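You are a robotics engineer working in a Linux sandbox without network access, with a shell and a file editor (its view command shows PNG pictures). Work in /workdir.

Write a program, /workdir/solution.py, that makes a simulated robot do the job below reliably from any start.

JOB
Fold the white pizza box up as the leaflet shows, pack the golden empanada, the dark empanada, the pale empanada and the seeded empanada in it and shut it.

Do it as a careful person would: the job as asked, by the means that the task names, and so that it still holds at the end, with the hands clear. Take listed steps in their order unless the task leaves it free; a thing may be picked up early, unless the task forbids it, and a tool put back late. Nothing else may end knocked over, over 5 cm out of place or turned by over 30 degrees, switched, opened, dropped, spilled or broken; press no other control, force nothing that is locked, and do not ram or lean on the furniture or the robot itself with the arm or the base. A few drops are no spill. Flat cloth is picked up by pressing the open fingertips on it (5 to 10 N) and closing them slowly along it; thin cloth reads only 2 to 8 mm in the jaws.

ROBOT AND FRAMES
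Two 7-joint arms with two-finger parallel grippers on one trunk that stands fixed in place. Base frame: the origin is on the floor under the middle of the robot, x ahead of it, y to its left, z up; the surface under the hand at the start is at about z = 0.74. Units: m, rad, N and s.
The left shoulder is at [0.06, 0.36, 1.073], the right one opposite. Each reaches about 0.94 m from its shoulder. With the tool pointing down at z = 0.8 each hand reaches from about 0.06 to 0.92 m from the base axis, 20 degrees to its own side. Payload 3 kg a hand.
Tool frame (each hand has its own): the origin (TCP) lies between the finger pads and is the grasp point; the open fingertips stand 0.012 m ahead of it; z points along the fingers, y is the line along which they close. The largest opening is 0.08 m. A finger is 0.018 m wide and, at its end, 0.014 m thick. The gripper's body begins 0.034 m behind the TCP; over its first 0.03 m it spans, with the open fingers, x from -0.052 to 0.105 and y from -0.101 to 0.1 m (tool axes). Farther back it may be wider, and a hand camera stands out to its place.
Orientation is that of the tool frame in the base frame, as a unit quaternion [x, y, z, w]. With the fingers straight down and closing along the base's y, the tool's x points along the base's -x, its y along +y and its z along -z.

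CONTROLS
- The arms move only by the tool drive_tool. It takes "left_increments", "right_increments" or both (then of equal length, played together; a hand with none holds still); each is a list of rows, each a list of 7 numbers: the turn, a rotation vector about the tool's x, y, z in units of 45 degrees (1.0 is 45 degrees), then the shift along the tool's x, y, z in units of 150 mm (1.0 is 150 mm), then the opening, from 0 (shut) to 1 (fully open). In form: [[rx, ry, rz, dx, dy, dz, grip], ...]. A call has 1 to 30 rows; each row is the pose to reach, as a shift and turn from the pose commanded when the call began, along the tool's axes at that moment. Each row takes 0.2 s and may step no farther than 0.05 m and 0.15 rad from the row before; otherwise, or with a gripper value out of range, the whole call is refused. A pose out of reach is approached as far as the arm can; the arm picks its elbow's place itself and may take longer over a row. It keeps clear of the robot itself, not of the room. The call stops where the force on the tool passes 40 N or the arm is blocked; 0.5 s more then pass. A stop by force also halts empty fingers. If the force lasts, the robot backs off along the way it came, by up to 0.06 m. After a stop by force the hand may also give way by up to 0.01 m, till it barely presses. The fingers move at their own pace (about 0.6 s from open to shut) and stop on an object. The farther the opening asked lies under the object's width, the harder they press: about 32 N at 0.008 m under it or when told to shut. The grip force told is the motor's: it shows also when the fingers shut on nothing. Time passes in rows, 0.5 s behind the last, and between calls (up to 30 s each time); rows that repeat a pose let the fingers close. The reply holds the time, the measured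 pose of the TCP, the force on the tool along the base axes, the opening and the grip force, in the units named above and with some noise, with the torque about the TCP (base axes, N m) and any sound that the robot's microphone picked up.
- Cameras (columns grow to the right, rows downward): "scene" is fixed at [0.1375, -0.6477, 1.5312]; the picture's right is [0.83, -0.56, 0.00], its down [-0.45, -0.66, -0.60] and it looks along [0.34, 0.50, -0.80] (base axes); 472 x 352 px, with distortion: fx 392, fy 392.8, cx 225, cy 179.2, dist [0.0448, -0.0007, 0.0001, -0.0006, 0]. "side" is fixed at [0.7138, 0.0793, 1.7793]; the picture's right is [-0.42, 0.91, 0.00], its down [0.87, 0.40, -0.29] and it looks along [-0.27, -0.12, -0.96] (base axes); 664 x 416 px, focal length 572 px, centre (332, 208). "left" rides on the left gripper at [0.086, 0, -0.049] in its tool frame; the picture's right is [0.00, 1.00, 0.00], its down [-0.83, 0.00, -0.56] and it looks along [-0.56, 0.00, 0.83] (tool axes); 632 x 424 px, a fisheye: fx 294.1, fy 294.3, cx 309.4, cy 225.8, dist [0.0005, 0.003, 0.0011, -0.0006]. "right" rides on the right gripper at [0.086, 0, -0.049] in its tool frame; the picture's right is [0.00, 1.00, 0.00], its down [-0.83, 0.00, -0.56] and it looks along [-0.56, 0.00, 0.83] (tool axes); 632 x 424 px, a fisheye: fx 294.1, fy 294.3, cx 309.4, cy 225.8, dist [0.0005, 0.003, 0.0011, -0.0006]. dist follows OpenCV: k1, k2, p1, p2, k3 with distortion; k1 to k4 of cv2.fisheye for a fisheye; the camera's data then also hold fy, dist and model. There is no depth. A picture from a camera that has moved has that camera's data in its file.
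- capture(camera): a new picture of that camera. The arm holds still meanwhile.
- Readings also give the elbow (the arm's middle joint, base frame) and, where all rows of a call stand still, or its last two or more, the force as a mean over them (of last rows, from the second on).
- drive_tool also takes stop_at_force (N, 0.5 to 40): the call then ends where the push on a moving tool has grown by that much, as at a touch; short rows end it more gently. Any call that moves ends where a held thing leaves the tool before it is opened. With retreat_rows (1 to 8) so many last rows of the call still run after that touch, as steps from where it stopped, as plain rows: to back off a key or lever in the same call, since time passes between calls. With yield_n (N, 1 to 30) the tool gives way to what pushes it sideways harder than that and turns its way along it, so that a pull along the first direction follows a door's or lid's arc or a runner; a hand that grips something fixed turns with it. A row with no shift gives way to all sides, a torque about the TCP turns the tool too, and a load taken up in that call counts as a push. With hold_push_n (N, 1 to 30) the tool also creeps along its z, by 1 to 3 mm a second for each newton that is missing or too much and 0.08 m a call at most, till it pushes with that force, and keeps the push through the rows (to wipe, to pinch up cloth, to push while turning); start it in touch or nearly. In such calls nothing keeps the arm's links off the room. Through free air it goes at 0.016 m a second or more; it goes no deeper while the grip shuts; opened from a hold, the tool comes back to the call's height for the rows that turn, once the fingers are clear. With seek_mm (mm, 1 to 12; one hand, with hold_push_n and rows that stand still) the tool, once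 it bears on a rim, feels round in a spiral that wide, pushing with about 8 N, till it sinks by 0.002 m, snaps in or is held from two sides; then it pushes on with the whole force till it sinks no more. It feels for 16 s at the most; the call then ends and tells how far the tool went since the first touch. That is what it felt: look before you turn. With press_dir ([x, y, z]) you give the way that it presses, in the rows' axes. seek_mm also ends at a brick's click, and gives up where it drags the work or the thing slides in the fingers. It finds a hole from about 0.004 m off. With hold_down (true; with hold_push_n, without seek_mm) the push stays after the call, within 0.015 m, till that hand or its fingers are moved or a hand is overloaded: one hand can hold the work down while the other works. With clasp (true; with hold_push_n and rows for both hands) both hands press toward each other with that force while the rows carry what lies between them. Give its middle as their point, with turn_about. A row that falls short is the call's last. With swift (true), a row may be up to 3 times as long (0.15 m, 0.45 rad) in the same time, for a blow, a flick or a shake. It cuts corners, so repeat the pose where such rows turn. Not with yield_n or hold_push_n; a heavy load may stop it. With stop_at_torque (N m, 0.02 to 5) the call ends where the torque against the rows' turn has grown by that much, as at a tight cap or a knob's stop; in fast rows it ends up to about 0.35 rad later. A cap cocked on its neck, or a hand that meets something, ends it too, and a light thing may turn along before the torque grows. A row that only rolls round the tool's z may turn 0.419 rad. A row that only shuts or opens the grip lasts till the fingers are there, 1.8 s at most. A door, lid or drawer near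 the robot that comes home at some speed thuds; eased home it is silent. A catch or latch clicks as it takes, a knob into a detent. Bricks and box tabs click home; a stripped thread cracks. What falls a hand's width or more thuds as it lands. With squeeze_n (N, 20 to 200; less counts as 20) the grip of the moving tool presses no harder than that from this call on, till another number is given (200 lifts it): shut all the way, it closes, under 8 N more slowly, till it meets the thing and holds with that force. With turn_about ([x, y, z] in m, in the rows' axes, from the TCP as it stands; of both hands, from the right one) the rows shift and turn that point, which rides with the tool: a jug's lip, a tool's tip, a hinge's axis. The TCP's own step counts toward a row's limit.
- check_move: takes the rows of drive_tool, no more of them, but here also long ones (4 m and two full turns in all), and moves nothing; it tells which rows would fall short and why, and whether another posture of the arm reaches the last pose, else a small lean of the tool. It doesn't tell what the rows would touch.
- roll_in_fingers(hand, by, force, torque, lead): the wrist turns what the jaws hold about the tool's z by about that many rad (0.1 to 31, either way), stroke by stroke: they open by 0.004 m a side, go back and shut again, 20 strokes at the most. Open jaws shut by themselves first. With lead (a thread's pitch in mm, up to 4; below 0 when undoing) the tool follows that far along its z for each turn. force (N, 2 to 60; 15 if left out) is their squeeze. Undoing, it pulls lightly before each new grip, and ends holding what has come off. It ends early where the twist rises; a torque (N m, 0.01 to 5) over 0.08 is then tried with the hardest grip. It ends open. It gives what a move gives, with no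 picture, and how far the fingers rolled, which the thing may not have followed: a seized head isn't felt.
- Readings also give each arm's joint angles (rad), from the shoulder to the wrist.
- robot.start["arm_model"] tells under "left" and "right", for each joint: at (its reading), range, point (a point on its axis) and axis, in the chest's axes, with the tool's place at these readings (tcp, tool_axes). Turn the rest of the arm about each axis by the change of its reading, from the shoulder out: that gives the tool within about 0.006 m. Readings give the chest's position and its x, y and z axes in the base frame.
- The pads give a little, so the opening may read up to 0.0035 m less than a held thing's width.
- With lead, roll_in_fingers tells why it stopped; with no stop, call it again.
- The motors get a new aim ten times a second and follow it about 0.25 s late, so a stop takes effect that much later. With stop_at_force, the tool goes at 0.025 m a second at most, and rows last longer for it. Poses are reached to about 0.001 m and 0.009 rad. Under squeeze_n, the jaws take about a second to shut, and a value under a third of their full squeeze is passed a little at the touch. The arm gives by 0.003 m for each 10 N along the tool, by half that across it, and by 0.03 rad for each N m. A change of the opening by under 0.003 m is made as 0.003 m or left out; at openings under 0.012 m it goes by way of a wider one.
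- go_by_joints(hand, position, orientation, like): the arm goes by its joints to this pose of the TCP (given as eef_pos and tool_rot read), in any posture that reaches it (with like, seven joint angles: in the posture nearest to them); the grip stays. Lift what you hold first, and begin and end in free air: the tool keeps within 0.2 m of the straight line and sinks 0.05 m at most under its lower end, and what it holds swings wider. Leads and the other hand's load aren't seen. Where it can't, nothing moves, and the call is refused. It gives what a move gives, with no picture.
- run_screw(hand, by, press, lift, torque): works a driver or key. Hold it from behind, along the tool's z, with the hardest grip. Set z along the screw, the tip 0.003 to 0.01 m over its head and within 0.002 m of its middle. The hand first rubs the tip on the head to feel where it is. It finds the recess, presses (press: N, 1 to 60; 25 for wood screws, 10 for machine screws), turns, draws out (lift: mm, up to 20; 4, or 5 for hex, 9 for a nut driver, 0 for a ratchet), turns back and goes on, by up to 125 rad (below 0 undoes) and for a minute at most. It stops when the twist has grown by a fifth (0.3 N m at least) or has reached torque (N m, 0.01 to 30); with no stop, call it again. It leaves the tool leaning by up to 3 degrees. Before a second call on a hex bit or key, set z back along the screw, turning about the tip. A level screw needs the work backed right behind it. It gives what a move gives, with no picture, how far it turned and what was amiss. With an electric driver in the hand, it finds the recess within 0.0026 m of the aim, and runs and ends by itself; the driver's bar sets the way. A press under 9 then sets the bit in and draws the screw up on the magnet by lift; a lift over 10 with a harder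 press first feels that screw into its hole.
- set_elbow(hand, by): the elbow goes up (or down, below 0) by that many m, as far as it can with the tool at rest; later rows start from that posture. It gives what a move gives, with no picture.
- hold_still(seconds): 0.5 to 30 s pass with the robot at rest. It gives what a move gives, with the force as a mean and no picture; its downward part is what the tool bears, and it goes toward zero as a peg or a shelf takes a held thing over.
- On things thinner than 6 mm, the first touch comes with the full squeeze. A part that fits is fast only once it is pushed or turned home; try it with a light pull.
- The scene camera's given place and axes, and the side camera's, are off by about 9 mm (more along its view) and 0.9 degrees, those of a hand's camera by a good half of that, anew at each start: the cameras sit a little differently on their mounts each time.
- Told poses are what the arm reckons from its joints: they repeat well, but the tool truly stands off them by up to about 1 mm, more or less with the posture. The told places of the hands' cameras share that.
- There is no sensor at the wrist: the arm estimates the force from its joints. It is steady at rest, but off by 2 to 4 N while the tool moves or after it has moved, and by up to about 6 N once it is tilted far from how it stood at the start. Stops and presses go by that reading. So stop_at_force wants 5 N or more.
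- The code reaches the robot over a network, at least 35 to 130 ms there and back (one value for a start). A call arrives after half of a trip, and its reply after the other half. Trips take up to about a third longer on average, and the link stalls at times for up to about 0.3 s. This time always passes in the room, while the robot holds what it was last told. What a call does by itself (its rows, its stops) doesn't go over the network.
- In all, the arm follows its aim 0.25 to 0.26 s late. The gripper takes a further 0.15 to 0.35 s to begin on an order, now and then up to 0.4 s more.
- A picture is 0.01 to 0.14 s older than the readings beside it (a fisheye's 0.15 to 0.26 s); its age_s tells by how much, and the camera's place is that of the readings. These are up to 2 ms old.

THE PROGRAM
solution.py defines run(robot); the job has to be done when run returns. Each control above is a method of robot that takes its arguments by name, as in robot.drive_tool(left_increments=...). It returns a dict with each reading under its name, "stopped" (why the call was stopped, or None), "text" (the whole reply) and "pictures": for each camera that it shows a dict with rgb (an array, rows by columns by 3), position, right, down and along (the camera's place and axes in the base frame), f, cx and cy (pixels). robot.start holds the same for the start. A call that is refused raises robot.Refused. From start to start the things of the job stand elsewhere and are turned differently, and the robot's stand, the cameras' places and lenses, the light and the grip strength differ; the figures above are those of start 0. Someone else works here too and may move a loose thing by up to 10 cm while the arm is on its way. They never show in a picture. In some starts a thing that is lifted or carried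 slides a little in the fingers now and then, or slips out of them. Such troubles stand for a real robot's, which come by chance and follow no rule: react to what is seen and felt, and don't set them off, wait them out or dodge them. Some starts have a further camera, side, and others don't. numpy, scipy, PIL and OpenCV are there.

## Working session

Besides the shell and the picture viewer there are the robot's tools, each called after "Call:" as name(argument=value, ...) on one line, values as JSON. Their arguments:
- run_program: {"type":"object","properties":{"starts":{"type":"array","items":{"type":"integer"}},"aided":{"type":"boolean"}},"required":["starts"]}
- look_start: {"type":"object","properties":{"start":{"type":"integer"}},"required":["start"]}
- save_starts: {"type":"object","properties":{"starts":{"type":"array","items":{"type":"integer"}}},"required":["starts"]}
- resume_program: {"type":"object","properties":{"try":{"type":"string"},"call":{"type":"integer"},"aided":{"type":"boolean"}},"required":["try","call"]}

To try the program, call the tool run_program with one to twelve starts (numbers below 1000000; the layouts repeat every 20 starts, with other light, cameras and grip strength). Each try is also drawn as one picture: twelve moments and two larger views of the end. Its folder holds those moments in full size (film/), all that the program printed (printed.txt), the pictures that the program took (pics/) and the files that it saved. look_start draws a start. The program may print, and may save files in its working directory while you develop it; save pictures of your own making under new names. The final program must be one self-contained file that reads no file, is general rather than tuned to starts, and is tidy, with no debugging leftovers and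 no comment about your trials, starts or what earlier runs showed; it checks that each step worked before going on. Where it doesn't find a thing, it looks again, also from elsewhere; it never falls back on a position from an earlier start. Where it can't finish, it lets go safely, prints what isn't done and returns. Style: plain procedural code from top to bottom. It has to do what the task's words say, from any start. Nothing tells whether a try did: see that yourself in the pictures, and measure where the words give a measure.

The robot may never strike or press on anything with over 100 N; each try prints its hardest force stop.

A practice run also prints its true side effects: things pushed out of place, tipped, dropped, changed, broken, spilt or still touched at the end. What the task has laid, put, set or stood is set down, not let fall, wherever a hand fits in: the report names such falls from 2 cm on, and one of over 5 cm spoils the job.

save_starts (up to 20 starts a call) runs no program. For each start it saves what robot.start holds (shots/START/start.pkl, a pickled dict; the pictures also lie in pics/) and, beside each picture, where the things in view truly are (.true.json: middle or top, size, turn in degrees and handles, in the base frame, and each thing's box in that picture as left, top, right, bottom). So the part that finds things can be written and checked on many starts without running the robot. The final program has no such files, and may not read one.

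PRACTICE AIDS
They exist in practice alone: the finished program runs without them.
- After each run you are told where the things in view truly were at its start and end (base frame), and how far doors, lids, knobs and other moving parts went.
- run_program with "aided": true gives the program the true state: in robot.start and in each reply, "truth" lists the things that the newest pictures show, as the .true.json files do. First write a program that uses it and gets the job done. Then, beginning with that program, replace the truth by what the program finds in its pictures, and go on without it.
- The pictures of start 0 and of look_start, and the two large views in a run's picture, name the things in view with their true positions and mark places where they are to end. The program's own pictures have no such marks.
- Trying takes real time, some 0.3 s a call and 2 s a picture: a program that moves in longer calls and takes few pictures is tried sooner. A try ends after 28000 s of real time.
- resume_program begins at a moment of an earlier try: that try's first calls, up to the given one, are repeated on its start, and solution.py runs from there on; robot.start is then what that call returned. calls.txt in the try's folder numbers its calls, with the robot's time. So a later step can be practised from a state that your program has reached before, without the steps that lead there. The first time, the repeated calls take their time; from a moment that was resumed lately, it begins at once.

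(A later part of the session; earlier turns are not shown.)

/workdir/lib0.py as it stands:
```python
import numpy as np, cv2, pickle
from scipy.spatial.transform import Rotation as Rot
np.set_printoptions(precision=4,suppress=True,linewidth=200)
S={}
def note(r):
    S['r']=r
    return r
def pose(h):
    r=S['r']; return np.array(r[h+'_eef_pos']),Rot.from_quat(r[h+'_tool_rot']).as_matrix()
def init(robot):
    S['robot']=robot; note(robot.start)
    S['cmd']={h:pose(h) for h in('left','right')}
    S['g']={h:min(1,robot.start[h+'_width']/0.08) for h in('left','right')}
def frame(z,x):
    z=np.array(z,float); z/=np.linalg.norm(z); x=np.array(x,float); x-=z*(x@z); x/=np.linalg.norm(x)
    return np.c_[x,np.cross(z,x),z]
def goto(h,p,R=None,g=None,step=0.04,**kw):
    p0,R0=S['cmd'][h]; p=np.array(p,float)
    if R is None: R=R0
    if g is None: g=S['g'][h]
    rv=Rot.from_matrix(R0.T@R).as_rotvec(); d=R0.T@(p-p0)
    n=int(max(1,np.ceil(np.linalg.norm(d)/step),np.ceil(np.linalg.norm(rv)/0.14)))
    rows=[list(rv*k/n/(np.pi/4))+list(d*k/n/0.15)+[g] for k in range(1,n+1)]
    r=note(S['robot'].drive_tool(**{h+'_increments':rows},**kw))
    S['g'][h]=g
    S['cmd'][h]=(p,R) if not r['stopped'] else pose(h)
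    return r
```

Call:
run_program(starts=[1], aided=true)

```text
start 1: the program ran to its end; ended at 10 s after 13 calls; force stops 0; side effects: none; picture: runs/003_start1/film.png
truly, at the start (base frame, m): white pizza box middle [0.455, -0.273, 0.741], turned 171.0 degrees; golden empanada middle [0.431, 0.119, 0.767], turned 117.0 degrees; white pizza box inside top [0.455, -0.275, 0.743], turned 171.0 degrees; dark empanada middle [0.499, 0.161, 0.767], turned 124.0 degrees; pale empanada middle [0.37, 0.224, 0.767], turned 126.0 degrees; seeded empanada middle [0.439, 0.263, 0.767], turned 119.0 degrees; white pizza box left side middle [0.581, -0.292, 0.741], turned to 0.0 degrees (shut 90.0, open 0.0); white pizza box left front ear middle [0.598, -0.176, 0.741], turned to -0.0 degrees (shut 90.0, open 0.0); leaflet middle [0.791, -0.179, 0.873], turned -92.0 degrees; white pizza box left back ear middle [0.563, -0.408, 0.741], turned to 0.0 degrees (shut 90.0, open 0.0); white pizza box front wall middle [0.473, -0.157, 0.741], turned to -0.0 degrees (shut 90.0, open 0.0); white pizza box wall top middle [0.477, -0.129, 0.741], turned to -0.0 degrees (shut 90.0, open 0.0); white pizza box inner wall middle [0.481, -0.101, 0.741], turned to -0.0 degrees (shut 90.0, open 0.0); white pizza box back wall middle [0.438, -0.389, 0.741], turned to -0.0 degrees (shut 90.0, open 0.0); serving board middle [0.438, 0.192, 0.747], turned 31.0 degrees; white pizza box right side middle [0.33, -0.254, 0.741], turned to 0.0 degrees (shut 90.0, open 0.0)
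truly, at the end (base frame, m): white pizza box middle [0.455, -0.273, 0.741], turned 171.0 degrees; golden empanada middle [0.431, 0.119, 0.767], turned 117.0 degrees; white pizza box inside top [0.455, -0.275, 0.743], turned 171.0 degrees; dark empanada middle [0.499, 0.161, 0.767], turned 124.0 degrees; pale empanada middle [0.37, 0.224, 0.767], turned 126.0 degrees; seeded empanada middle [0.439, 0.263, 0.767], turned 119.0 degrees; white pizza box front wall middle [0.473, -0.157, 0.741], turned to -0.0 degrees (shut 90.0, open 0.0); white pizza box back wall middle [0.438, -0.389, 0.741], turned to -0.0 degrees (shut 90.0, open 0.0); white pizza box right side middle [0.33, -0.254, 0.741], turned to 0.0 degrees (shut 90.0, open 0.0); white pizza box left side middle [0.581, -0.292, 0.741], turned to 0.0 degrees (shut 90.0, open 0.0); white pizza box wall top middle [0.477, -0.129, 0.741], turned to -0.0 degrees (shut 90.0, open 0.0); white pizza box right front ear middle [0.347, -0.138, 0.741], turned to -0.0 degrees (shut 90.0, open 0.0); serving board middle [0.438, 0.192, 0.747], turned 31.0 degrees; white pizza box right back ear middle [0.312, -0.37, 0.741], turned to 0.0 degrees (shut 90.0, open 0.0); white pizza box inner wall middle [0.481, -0.101, 0.741], turned to -0.0 degrees (shut 90.0, open 0.0); white pizza box left front ear middle [0.598, -0.176, 0.741], turned to -0.0 degrees (shut 90.0, open 0.0)
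truly, parts that move: white pizza box left side turns from 90 (shut) to 0 (open) degrees: 0 at the start, 0 to 0 on the way, 0 at the end; white pizza box left front ear turns from 90 (shut) to 0 (open) degrees: -0 at the start, -0 to -0 on the way, -0 at the end; white pizza box left back ear turns from 90 (shut) to 0 (open) degrees: 0 at the start, 0 to 0 on the way, 0 at the end; white pizza box front wall turns from 90 (shut) to 0 (open) degrees: -0 at the start, -0 to -0 on the way, -0 at the end; white pizza box wall top turns from 90 (shut) to 0 (open) degrees: -0 at the start, -0 to -0 on the way, -0 at the end; white pizza box inner wall turns from 90 (shut) to 0 (open) degrees: -0 at the start, -0 to -0 on the way, -0 at the end; white pizza box back wall turns from 90 (shut) to 0 (open) degrees: -0 at the start, -0 to -0 on the way, -0 at the end; white pizza box right side turns from 90 (shut) to 0 (open) degrees: 0 at the start, 0 to 0 on the way, 0 at the end
: 6.1
left_eef_pos: [0.592, 0.2936, 1.0461]
left_tool_rot: [0.0, 1.0, 0.0, 0.0]
left_ft_force: [0.8, -0.5, 1.0]
left_torque: [0.11, 0.06, 0.1]
left_width: 0.0799
left_grasp_force: 0.0
left_joint angles: [0.084, -0.009, 0.04, 2.145, 0.0, 1.004, 0.124]
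left_elbow: [0.1393, 0.3501, 1.3899]
right_eef_pos: [0.6293, -0.2801, 0.87]
right_tool_rot: [-0.001, 0.985, 0.001, 0.174]
right_ft_force: [1.3, -0.8, -1.7]
right_torque: [0.17, 0.08, 0.18]
right_width: 0.0799
right_grasp_force: 0.1
right_joint angles: [0.08, 0.333, 0.021, 2.349, -0.34, 0.117, 0.428]
right_elbow: [0.241, -0.3441, 1.3451]
right joints allow a turn about the tool's z of: [2.793, -4.712]
chest position: [0.0, 0.0001, 1.0729]
chest axes: [[1.0, 0.0, 0.0], [0.0, 1.0, -0.0001], [0.0, 0.0001, 1.0]] ['stopped', 'text', 'time', 'left_eef_pos', 'left_tool_rot', 'left_ft_force', 'left_torque', 'left_width', 'left_grasp_force', 'left_joint angles', 'left_elbow', 'right_eef_pos', 'right_tool_rot', 'right_ft_force', 'right_torque', 'right_width', 'right_grasp_force', 'right_joint angles', 'right_elbow', "right joints allow a turn about the tool's z of", 'chest position', 'chest axes', 'truth', 'pictures'] []
taken ['stopped', 'text', 'taken', 'truth', 'pictures'] ['right']
time: 7.7
left_eef_pos: [0.5919, 0.2934, 1.0462]
left_tool_rot: [0.0, 1.0, 0.0, 0.0]
left_ft_force: [0.4, -0.6, 0.2]
left_torque: [0.03, 0.06, 0.11]
left_width: 0.0799
left_grasp_force: 0.1
left_joint angles: [0.084, -0.009, 0.04, 2.145, 0.0, 1.004, 0.124]
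left_elbow: [0.1393, 0.3501, 1.3899]
right_eef_pos: [0.6302, -0.0804, 0.87]
right_tool_rot: [0.0, 0.985, -0.002, 0.174]
right_ft_force: [0.0, -1.1, -0.5]
right_torque: [0.18, -0.05, -0.04]
right_width: 0.0799
right_grasp_force: 0.0
right_joint angles: [0.529, 0.459, -0.086, 2.103, -0.417, 0.293, 0.843]
right_elbow: [0.2479, -0.2579, 1.3199]
right joints allow a turn about the tool's z of: [2.269, -4.887]
chest position: [0.0, -0.0001, 1.0729]
chest axes: [[1.0, 0.0001, 0.0], [-0.0001, 1.0, 0.0001], [0.0, -0.0001, 1.0]] ['stopped', 'text', 'time', 'left_eef_pos', 'left_tool_rot', 'left_ft_force', 'left_torque', 'left_width', 'left_grasp_force', 'left_joint angles', 'left_elbow', 'right_eef_pos', 'right_tool_rot', 'right_ft_force', 'right_torque', 'right_width', 'right_grasp_force', 'right_joint angles', 'right_elbow', "right joints allow a turn about the tool's z of", 'chest position', 'chest axes', 'truth', 'pictures'] []
taken ['stopped', 'text', 'taken', 'truth', 'pictures'] ['right']
```

```bash
cd /workdir; ls runs/003_start1 runs/003_start1/pics runs/003_start1/film; cat runs/003_start1/calls.txt | cut -c1-200; head -40 runs/003_start1/printed.txt | cut -c1-300
python3 -c "
from PIL import Image
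import glob
f=sorted(glob.glob('runs/003_start1/pics/*right.png'))
print(f)
ims=[Image.open(x).rotate(180) for x in f][-6:]
W=Image.new('RGB',(632*3,424*2))
for i,m in enumerate(ims): W.paste(m,((i%3)*632,(i//3)*424))
W.save('v/a.png')
"
```

```text
runs/003_start1:
calls.txt
film
film.png
pics
printed.txt
solution.py

runs/003_start1/film:
00_0s.png
01_0s.png
02_6s.png
03_6s.png
04_6s.png
05_6s.png
06_10s.png
07_10s.png
08_10s.png
09_10s.png
10_10s.png
11_10s.png

runs/003_start1/pics:
000_left.json
000_left.png
000_right.json
000_right.png
000_scene.json
000_scene.png
000_side.json
000_side.png
002_right.json
002_right.png
004_right.json
004_right.png
006_right.json
006_right.png
009_right.json
009_right.png
011_right.json
011_right.png
013_right.json
013_right.png
014_scene.json
014_scene.png
1 1.2 s drive_tool
2 1.2 s capture
3 2.6 s drive_tool
4 2.7 s capture
5 4.2 s drive_tool
6 4.3 s capture
7 6.1 s drive_tool
8 6.2 s capture
9 7.7 s drive_tool
10 7.8 s capture
11 10.2 s drive_tool
12 10.3 s capture
13 10.4 s capture
['Refused', 'start']
time: 1.2
left_eef_pos: [0.592, 0.2936, 1.0462]
left_tool_rot: [0.0, 1.0, 0.0, 0.0]
left_ft_force: [0.4, -0.3, 0.2]
left_torque: [0.02, 0.0, 0.05]
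left_width: 0.0799
left_grasp_force: 0.0
left_joint angles: [0.084, -0.009, 0.04, 2.145, 0.0, 1.004, 0.124]
left_elbow: [0.1393, 0.3501, 1.3899]
right_eef_pos: [0.62, -0.1784, 0.9802]
right_tool_rot: [-0.002, 0.991, -0.001, 0.13]
right_ft_force: [-2.3, -0.8, 0.1]
right_torque: [0.15, -0.31, 0.03]
right_width: 0.0799
right_grasp_force: 0.2
right_joint angles: [0.192, 0.138, 0.129, 2.225, -0.195, 0.541, 0.471]
right_elbow: [0.1799, -0.326, 1.375]
right joints allow a turn about the tool's z of: [1.571, -4.189]
chest position: [-0.0001, -0.0001, 1.0729]
chest axes: [[1.0, 0.0, 0.0001], [0.0, 1.0, 0.0001], [-0.0001, -0.0001, 1.0]] ['stopped', 'text', 'time', 'left_eef_pos', 'left_tool_rot', 'left_ft_force', 'left_torque', 'left_width', 'left_grasp_force', 'left_joint angles', 'left_elbow', 'right_eef_pos', 'right_tool_rot', 'right_ft_force', 'right_
taken ['stopped', 'text', 'taken', 'truth', 'pictures'] ['right']
time: 2.6
left_eef_pos: [0.5922, 0.2935, 1.0461]
left_tool_rot: [0.0, 1.0, 0.0, 0.0]
left_ft_force: [0.8, -0.7, 0.4]
left_torque: [0.1, 0.06, 0.07]
left_width: 0.0799
left_grasp_force: 0.1
left_joint angles: [0.084, -0.007, 0.04, 2.145, 0.0, 1.004, 0.124]
left_elbow: [0.1393, 0.3501, 1.3899]
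right_eef_pos: [0.6592, -0.28, 0.9596]
right_tool_rot: [-0.001, 0.985, 0.0, 0.174]
right_ft_force: [-0.1, 0.4, -1.4]
right_torque: [-0.17, 0.07, 0.12]
right_width: 0.0799
right_grasp_force: 0.0
right_joint angles: [0.065, 0.197, 0.065, 2.248, -0.161, 0.354, 0.264]
right_elbow: [0.202, -0.346, 1.367]
right joints allow a turn about the tool's z of: [1.92, -4.538]
['runs/003_start1/pics/000_right.png', 'runs/003_start1/pics/002_right.png', 'runs/003_start1/pics/004_right.png', 'runs/003_start1/pics/006_right.png', 'runs/003_start1/pics/009_right.png', 'runs/003_start1/pics/011_right.png', 'runs/003_start1/pics/013_right.png']
```

View /workdir/v/a.png

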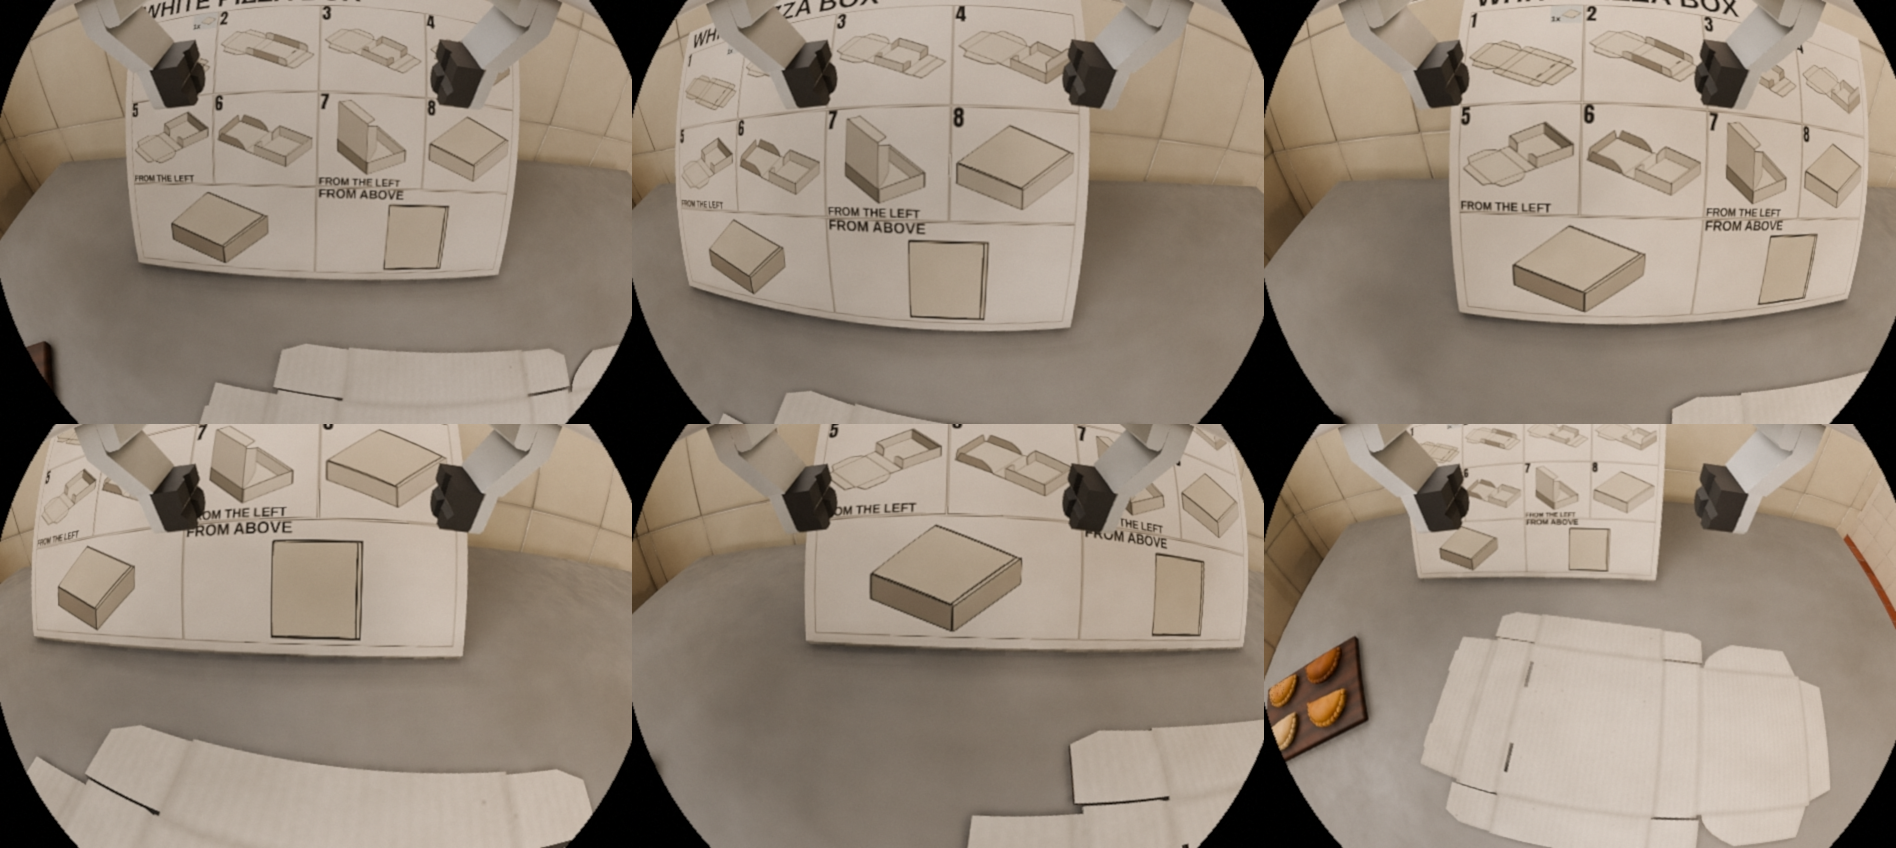

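View /workdir/runs/003_start1/film.png

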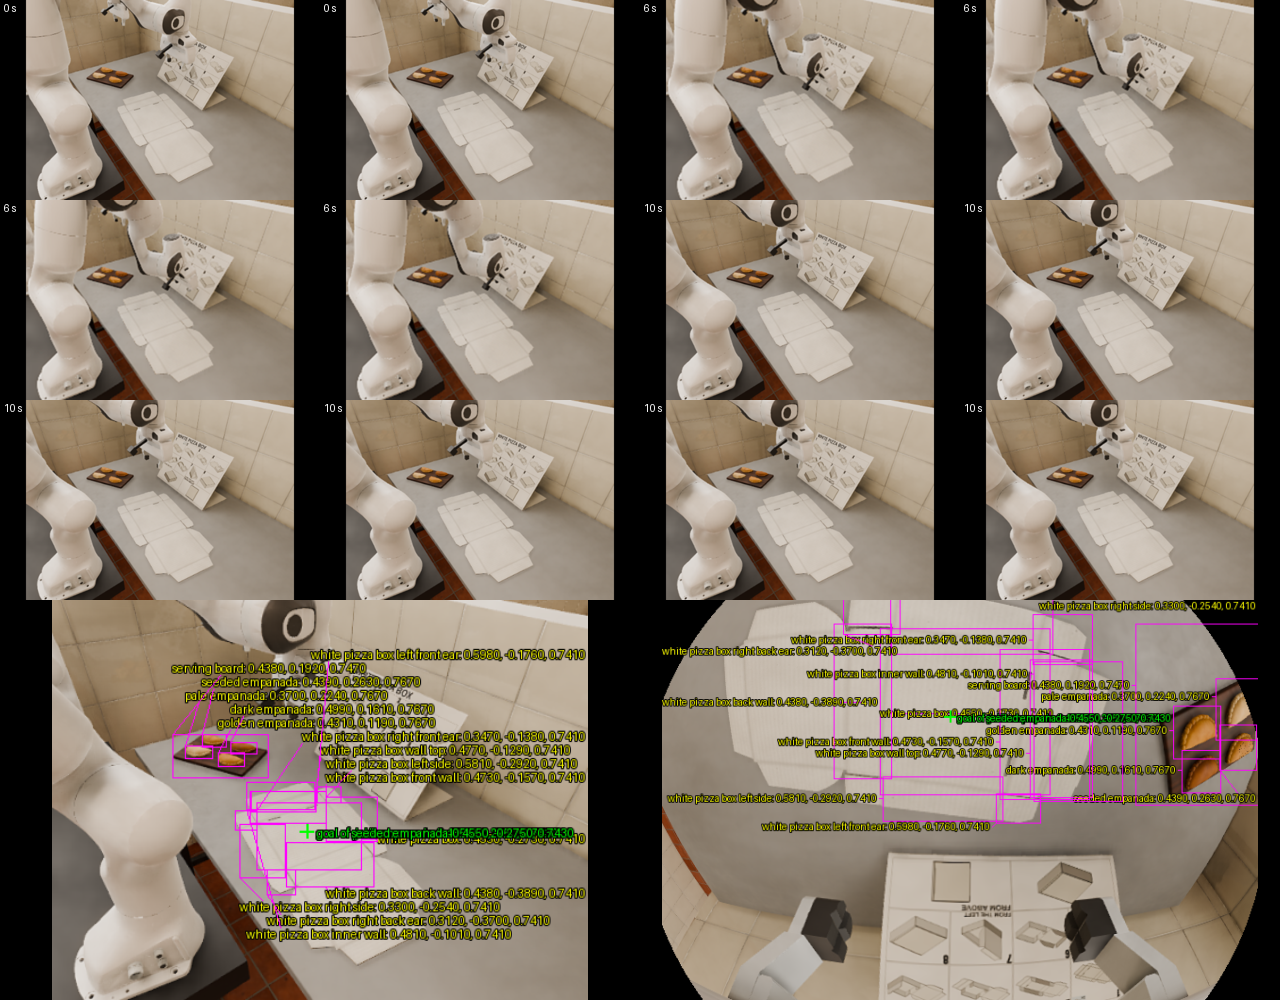

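```bash
cd /workdir; cat > exp.py <<'EOF'
def run(robot):
    init(robot)
    t=np.radians(20)
    R=frame([np.sin(t),0,-np.cos(t)],[-1,0,0])
    u=np.array([0.193,0,0.265]); u/=np.linalg.norm(u); n=np.array([-u[2],0,u[0]])
    base=np.array([0.695,-0.179,0.74])
    for s in (0.255,0.165):
        for y in (0.15,0.05,-0.05,-0.15):
            c=base+u*s+np.array([0,y,0])+n*0.135
            p=c-R@np.array([0.086,0,-0.049])
            r=goto('right',p,R)
            r=robot.capture(camera='right')
EOF
cat lib0.py exp.py > solution.py
```

```text
(no output)
```

Call:
run_program(starts=[1])

```text
start 1: the program ran to its end; ended at 15 s after 16 calls; force stops 0; side effects: none; picture: runs/004_start1/film.png
truly, at the start (base frame, m): white pizza box middle [0.455, -0.273, 0.741], turned 171.0 degrees; golden empanada middle [0.431, 0.119, 0.767], turned 117.0 degrees; white pizza box inside top [0.455, -0.275, 0.743], turned 171.0 degrees; dark empanada middle [0.499, 0.161, 0.767], turned 124.0 degrees; pale empanada middle [0.37, 0.224, 0.767], turned 126.0 degrees; seeded empanada middle [0.439, 0.263, 0.767], turned 119.0 degrees; white pizza box left side middle [0.581, -0.292, 0.741], turned to 0.0 degrees (shut 90.0, open 0.0); white pizza box left front ear middle [0.598, -0.176, 0.741], turned to -0.0 degrees (shut 90.0, open 0.0); leaflet middle [0.791, -0.179, 0.873], turned -92.0 degrees; white pizza box left back ear middle [0.563, -0.408, 0.741], turned to 0.0 degrees (shut 90.0, open 0.0); white pizza box front wall middle [0.473, -0.157, 0.741], turned to -0.0 degrees (shut 90.0, open 0.0); white pizza box wall top middle [0.477, -0.129, 0.741], turned to -0.0 degrees (shut 90.0, open 0.0); white pizza box inner wall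 middle [0.481, -0.101, 0.741], turned to -0.0 degrees (shut 90.0, open 0.0); white pizza box back wall middle [0.438, -0.389, 0.741], turned to -0.0 degrees (shut 90.0, open 0.0); serving board middle [0.438, 0.192, 0.747], turned 31.0 degrees; white pizza box right side middle [0.33, -0.254, 0.741], turned to 0.0 degrees (shut 90.0, open 0.0)
truly, at the end (base frame, m): white pizza box middle [0.455, -0.273, 0.741], turned 171.0 degrees; golden empanada middle [0.431, 0.119, 0.767], turned 117.0 degrees; white pizza box inside top [0.455, -0.275, 0.743], turned 171.0 degrees; dark empanada middle [0.499, 0.161, 0.767], turned 124.0 degrees; pale empanada middle [0.37, 0.224, 0.767], turned 126.0 degrees; seeded empanada middle [0.439, 0.263, 0.767], turned 119.0 degrees; leaflet middle [0.801, -0.19, 0.873], turned -92.0 degrees; white pizza box left side middle [0.581, -0.292, 0.741], turned to 0.0 degrees (shut 90.0, open 0.0); white pizza box left back ear middle [0.563, -0.408, 0.741], turned to 0.0 degrees (shut 90.0, open 0.0); white pizza box left front ear middle [0.598, -0.176, 0.741], turned to -0.0 degrees (shut 90.0, open 0.0); serving board middle [0.438, 0.192, 0.747], turned 31.0 degrees; white pizza box left lid wing middle [0.536, -0.521, 0.741], turned to 0.0 degrees (shut 90.0, open 0.0); white pizza box back wall middle [0.438, -0.389, 0.741], turned to -0.0 degrees (shut 90.0, open 0.0); white pizza box front wall middle [0.473, -0.157, 0.741], turned to -0.0 degrees (shut 90.0, open 0.0); white pizza box wall top middle [0.477, -0.129, 0.741], turned to -0.0 degrees (shut 90.0, open 0.0); white pizza box inner wall middle [0.481, -0.101, 0.741], turned to -0.0 degrees (shut 90.0, open 0.0)
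truly, parts that move: white pizza box left side turns from 90 (shut) to 0 (open) degrees: 0 at the start, 0 to 0 on the way, 0 at the end; white pizza box left front ear turns from 90 (shut) to 0 (open) degrees: -0 at the start, -0 to -0 on the way, -0 at the end; white pizza box left back ear turns from 90 (shut) to 0 (open) degrees: 0 at the start, 0 to 0 on the way, 0 at the end; white pizza box front wall turns from 90 (shut) to 0 (open) degrees: -0 at the start, -0 to -0 on the way, -0 at the end; white pizza box wall top turns from 90 (shut) to 0 (open) degrees: -0 at the start, -0 to -0 on the way, -0 at the end; white pizza box inner wall turns from 90 (shut) to 0 (open) degrees: -0 at the start, -0 to -0 on the way, -0 at the end; white pizza box back wall turns from 90 (shut) to 0 (open) degrees: -0 at the start, -0 to -0 on the way, -0 at the end; white pizza box right side turns from 90 (shut) to 0 (open) degrees: 0 at the start, 0 to 0 on the way, 0 at the end
```

```bash
cd /workdir; python3 -c "
from PIL import Image
import glob
f=sorted(glob.glob('runs/004_start1/pics/*right.png'))[1:]
print(f)
ims=[Image.open(x).rotate(180).crop((150,60,490,360)).resize((510,450),Image.LANCZOS) for x in f]
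W=Image.new('RGB',(510*4,450*2))
for i,m in enumerate(ims): W.paste(m,((i%4)*510,(i//4)*450))
W.save('v/a.png')
"
```

```text
['runs/004_start1/pics/002_right.png', 'runs/004_start1/pics/004_right.png', 'runs/004_start1/pics/006_right.png', 'runs/004_start1/pics/009_right.png', 'runs/004_start1/pics/011_right.png', 'runs/004_start1/pics/014_right.png', 'runs/004_start1/pics/016_right.png', 'runs/004_start1/pics/018_right.png']
```

View /workdir/v/a.png

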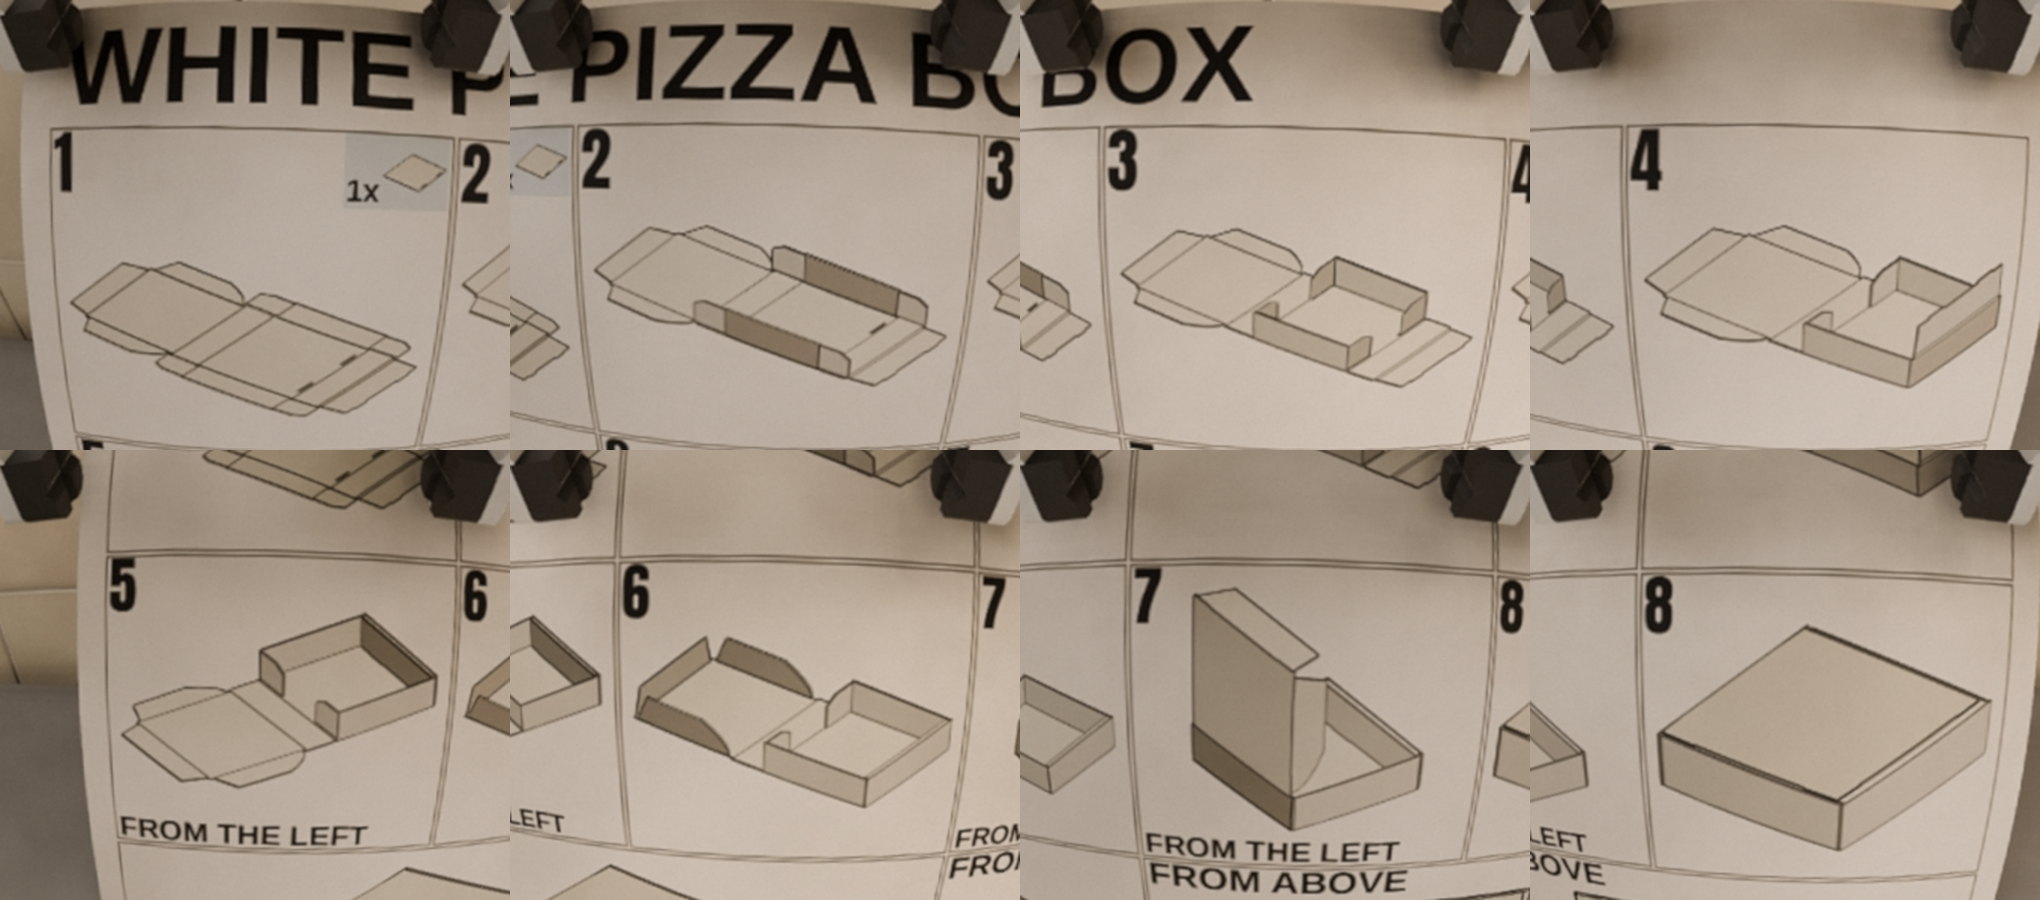

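```bash
cd /workdir
cat > exp.py <<'EOF'
def run(robot):
    init(robot)
    R0=frame([0,0,-1],[-1,0,0])
    # left camera looks toward -y, horizontal
    a=np.radians(34)
    RL=frame([0,-np.cos(a),-np.sin(a)],[0,np.sin(a),-np.cos(a)])
    RL=frame([0,-np.cos(a),np.sin(-a)*-1*-1],[0,0,-1])
    print(RL@np.array([-0.56,0,0.83]))
    goto('right',[0.45,-0.10,0.92],R0,g=0)
    t=np.radians(56)
    RL=frame([0,-np.sin(t),-np.cos(t)],[0,1,-1])
    print(RL@np.array([-0.56,0,0.83]))
    goto('left',[0.45,0.25,1.0],RL,g=1)
    goto('left',[0.45,0.07,0.985],RL,g=1)
    for yaw in (0,45,90,135):
        R=Rot.from_euler('z',yaw,degrees=True).as_matrix()@R0
        r=goto('right',[0.45,-0.10,0.92],R,g=0)
        robot.hold_still(seconds=0.5)
        r=robot.capture(camera='left')
        print(r['pictures']['left']['position'],r['pictures']['left']['along'])
    r=goto('right',[0.45,-0.10,0.92],Rot.from_euler('z',90,degrees=True).as_matrix()@R0,g=1)
    robot.hold_still(seconds=1)
    r=robot.capture(camera='left')
    r=goto('right',[0.45,-0.10,0.92],Rot.from_euler('z',-90,degrees=True).as_matrix()@R0,g=0.4)
    robot.hold_still(seconds=1)
    r=robot.capture(camera='left')
EOF
cat lib0.py exp.py > solution.py
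```

```text
(no output)
```

Call:
run_program(starts=[1])

```text
start 1: the program ran to its end; ended at 29 s after 21 calls; force stops 0; side effects: none; picture: runs/005_start1/film.png
truly, at the start (base frame, m): white pizza box middle [0.455, -0.273, 0.741], turned 171.0 degrees; golden empanada middle [0.431, 0.119, 0.767], turned 117.0 degrees; white pizza box inside top [0.455, -0.275, 0.743], turned 171.0 degrees; dark empanada middle [0.499, 0.161, 0.767], turned 124.0 degrees; pale empanada middle [0.37, 0.224, 0.767], turned 126.0 degrees; seeded empanada middle [0.439, 0.263, 0.767], turned 119.0 degrees; white pizza box left side middle [0.581, -0.292, 0.741], turned to 0.0 degrees (shut 90.0, open 0.0); white pizza box left front ear middle [0.598, -0.176, 0.741], turned to -0.0 degrees (shut 90.0, open 0.0); leaflet middle [0.791, -0.179, 0.873], turned -92.0 degrees; white pizza box left back ear middle [0.563, -0.408, 0.741], turned to 0.0 degrees (shut 90.0, open 0.0); white pizza box front wall middle [0.473, -0.157, 0.741], turned to -0.0 degrees (shut 90.0, open 0.0); white pizza box wall top middle [0.477, -0.129, 0.741], turned to -0.0 degrees (shut 90.0, open 0.0); white pizza box inner wall middle [0.481, -0.101, 0.741], turned to -0.0 degrees (shut 90.0, open 0.0); white pizza box back wall middle [0.438, -0.389, 0.741], turned to -0.0 degrees (shut 90.0, open 0.0); serving board middle [0.438, 0.192, 0.747], turned 31.0 degrees; white pizza box right side middle [0.33, -0.254, 0.741], turned to 0.0 degrees (shut 90.0, open 0.0)
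truly, at the end (base frame, m): white pizza box middle [0.455, -0.273, 0.741], turned 171.0 degrees; golden empanada middle [0.431, 0.119, 0.767], turned 117.0 degrees; white pizza box inside top [0.455, -0.275, 0.743], turned 171.0 degrees; dark empanada middle [0.499, 0.161, 0.767], turned 124.0 degrees; pale empanada middle [0.37, 0.224, 0.767], turned 126.0 degrees; seeded empanada middle [0.439, 0.263, 0.767], turned 119.0 degrees; white pizza box inner wall middle [0.481, -0.101, 0.741], turned to -0.0 degrees (shut 90.0, open 0.0); white pizza box wall top middle [0.477, -0.129, 0.741], turned to -0.0 degrees (shut 90.0, open 0.0); white pizza box front wall middle [0.473, -0.157, 0.741], turned to -0.0 degrees (shut 90.0, open 0.0); white pizza box right front ear middle [0.347, -0.138, 0.741], turned to -0.0 degrees (shut 90.0, open 0.0); white pizza box left front ear middle [0.598, -0.176, 0.741], turned to -0.0 degrees (shut 90.0, open 0.0); white pizza box right side middle [0.33, -0.254, 0.741], turned to 0.0 degrees (shut 90.0, open 0.0); serving board middle [0.438, 0.192, 0.747], turned 31.0 degrees; white pizza box left side middle [0.581, -0.292, 0.741], turned to 0.0 degrees (shut 90.0, open 0.0); white pizza box back wall middle [0.438, -0.389, 0.741], turned to -0.0 degrees (shut 90.0, open 0.0); white pizza box right back ear middle [0.312, -0.37, 0.741], turned to 0.0 degrees (shut 90.0, open 0.0)
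truly, parts that move: white pizza box left side turns from 90 (shut) to 0 (open) degrees: 0 at the start, 0 to 0 on the way, 0 at the end; white pizza box left front ear turns from 90 (shut) to 0 (open) degrees: -0 at the start, -0 to -0 on the way, -0 at the end; white pizza box left back ear turns from 90 (shut) to 0 (open) degrees: 0 at the start, 0 to 0 on the way, 0 at the end; white pizza box front wall turns from 90 (shut) to 0 (open) degrees: -0 at the start, -0 to -0 on the way, -0 at the end; white pizza box wall top turns from 90 (shut) to 0 (open) degrees: -0 at the start, -0 to -0 on the way, -0 at the end; white pizza box inner wall turns from 90 (shut) to 0 (open) degrees: -0 at the start, -0 to -0 on the way, -0 at the end; white pizza box back wall turns from 90 (shut) to 0 (open) degrees: -0 at the start, -0 to -0 on the way, -0 at the end; white pizza box right side turns from 90 (shut) to 0 (open) degrees: 0 at the start, 0 to 0 on the way, 0 at the end
[ 0.     -1.0012  0.0001]
[ 0.     -1.0012  0.0001]
[0.45   0.1574 0.9419] [-0.0009 -1.      0.0031]
[0.45   0.1573 0.9419] [-0.001  -1.      0.0031]
[0.45   0.1573 0.9419] [-0.0009 -1.      0.0031]
[0.45   0.1573 0.9419] [-0.001  -1.      0.0031]
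```

```bash
cd /workdir; python3 -c "
from PIL import Image
import glob
f=sorted(glob.glob('runs/005_start1/pics/*left.png'))[1:]
print(f)
ims=[Image.open(x).crop((140,40,480,300)).resize((680,520),Image.LANCZOS) for x in f]
W=Image.new('RGB',(680*3,520*2))
for i,m in enumerate(ims): W.paste(m,((i%3)*680,(i//3)*520))
W.save('v/a.png')
"
```

```text
['runs/005_start1/pics/007_left.png', 'runs/005_start1/pics/010_left.png', 'runs/005_start1/pics/014_left.png', 'runs/005_start1/pics/017_left.png', 'runs/005_start1/pics/021_left.png', 'runs/005_start1/pics/025_left.png']
```

View /workdir/v/a.png

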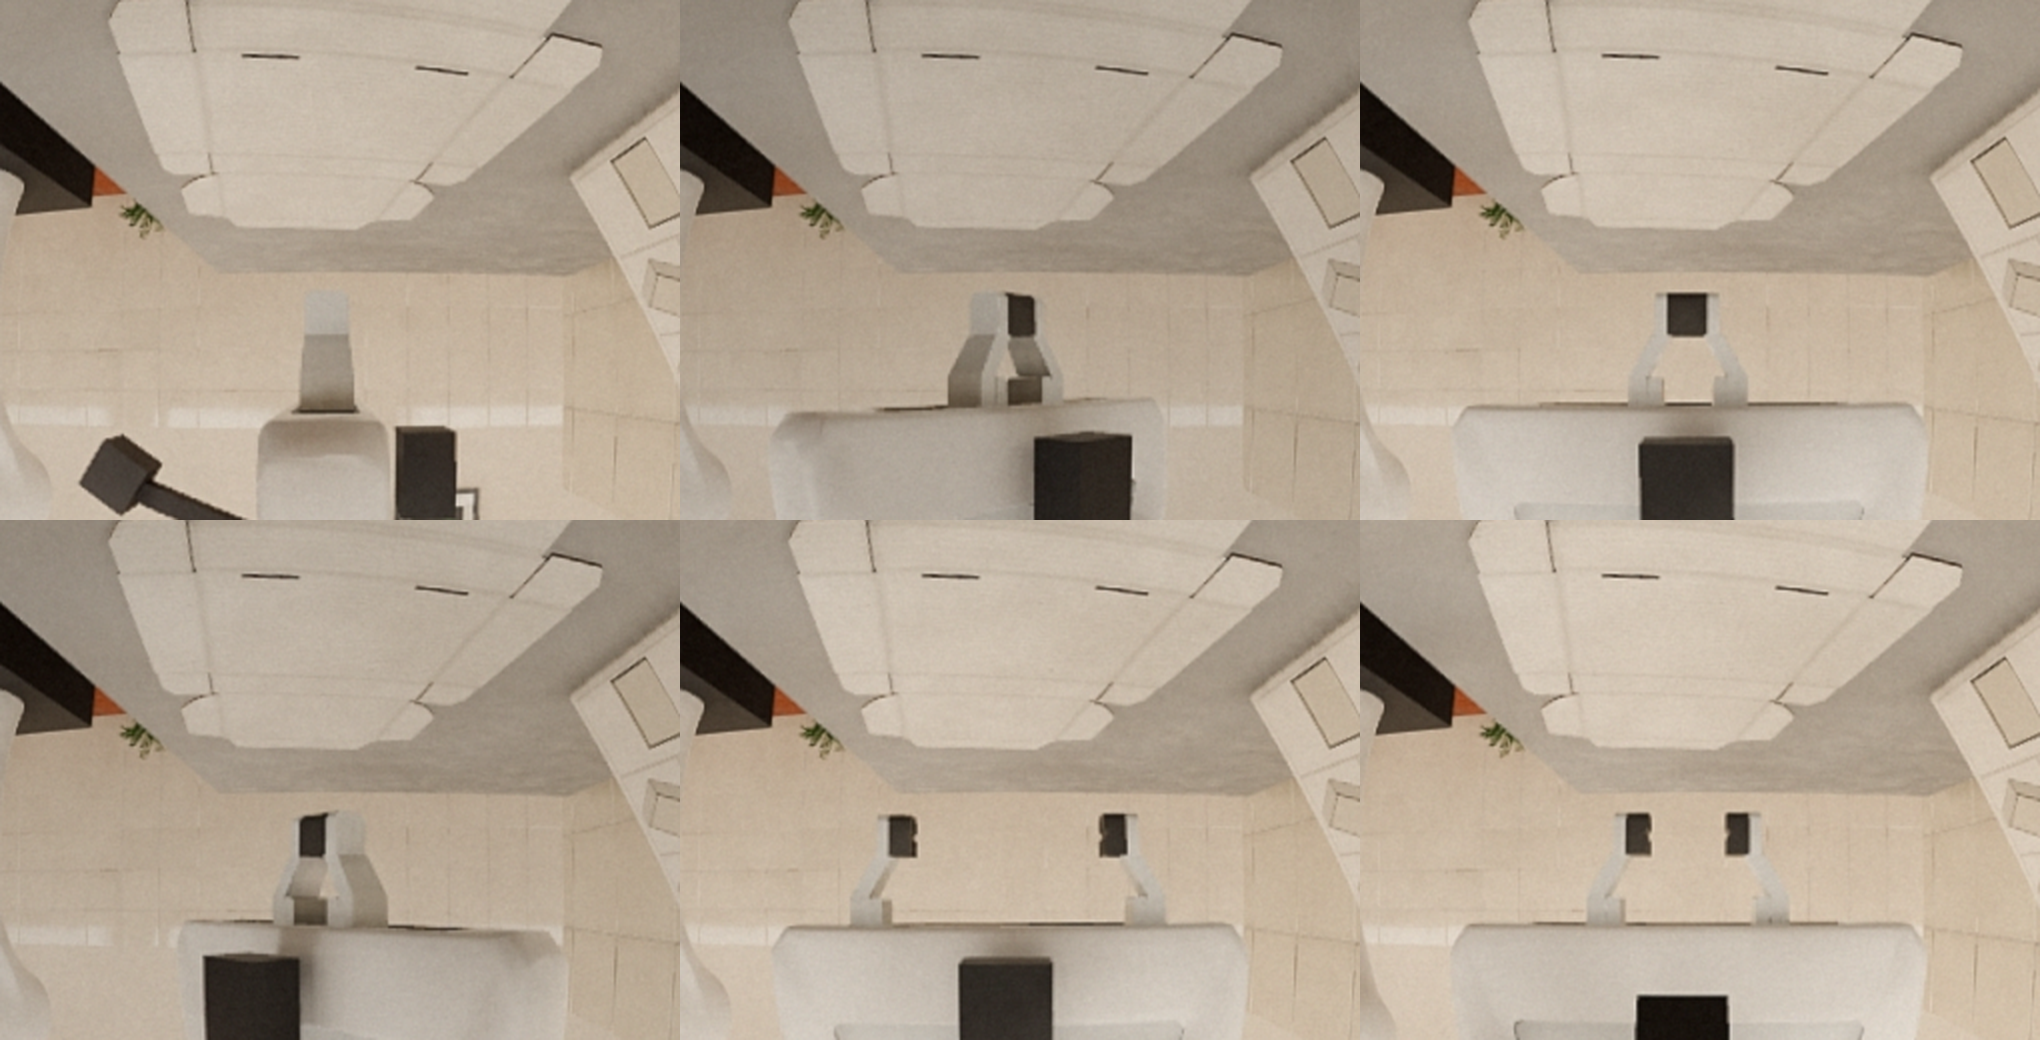

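```bash
cd /workdir
cat > exp.py <<'EOF'
def run(robot):
    init(robot)
    c=np.array([0.455,-0.273]); a=np.radians(171)
    B=Rot.from_euler('z',a).as_matrix()
    def P(x,y,z): return np.r_[c,0.74]+B@np.array([x,y,z])
    out=[]
    for (x,y,h,yaw) in [(0,0.08,0.38,0),(0,-0.1,0.22,0),(0,0.02,0.22,0),(0,0.15,0.22,0),(0,0.27,0.22,0),(0,0.0,0.28,-80),(0,0.0,0.28,60)]:
        t=np.radians(-25)
        R=Rot.from_euler('z',yaw,degrees=True).as_matrix()@B@frame([-np.sin(t),0,-np.cos(t)],[1,0,0])
        al=R@np.array([-0.56,0,0.83])
        cam=P(x,y,0)-al*h/abs(al[2])
        r=goto('right',cam-R@np.array([0.086,0,-0.049]),R,g=1)
        robot.hold_still(seconds=0.5)
        r2=robot.capture(camera='right')
        print(r['stopped'],r['right_eef_pos'])
        out.append((r2['pictures']['right'],r2['truth']))
    pickle.dump(out,open('views.pkl','wb'))
EOF
cat lib0.py exp.py > solution.py
```

```text
(no output)
```

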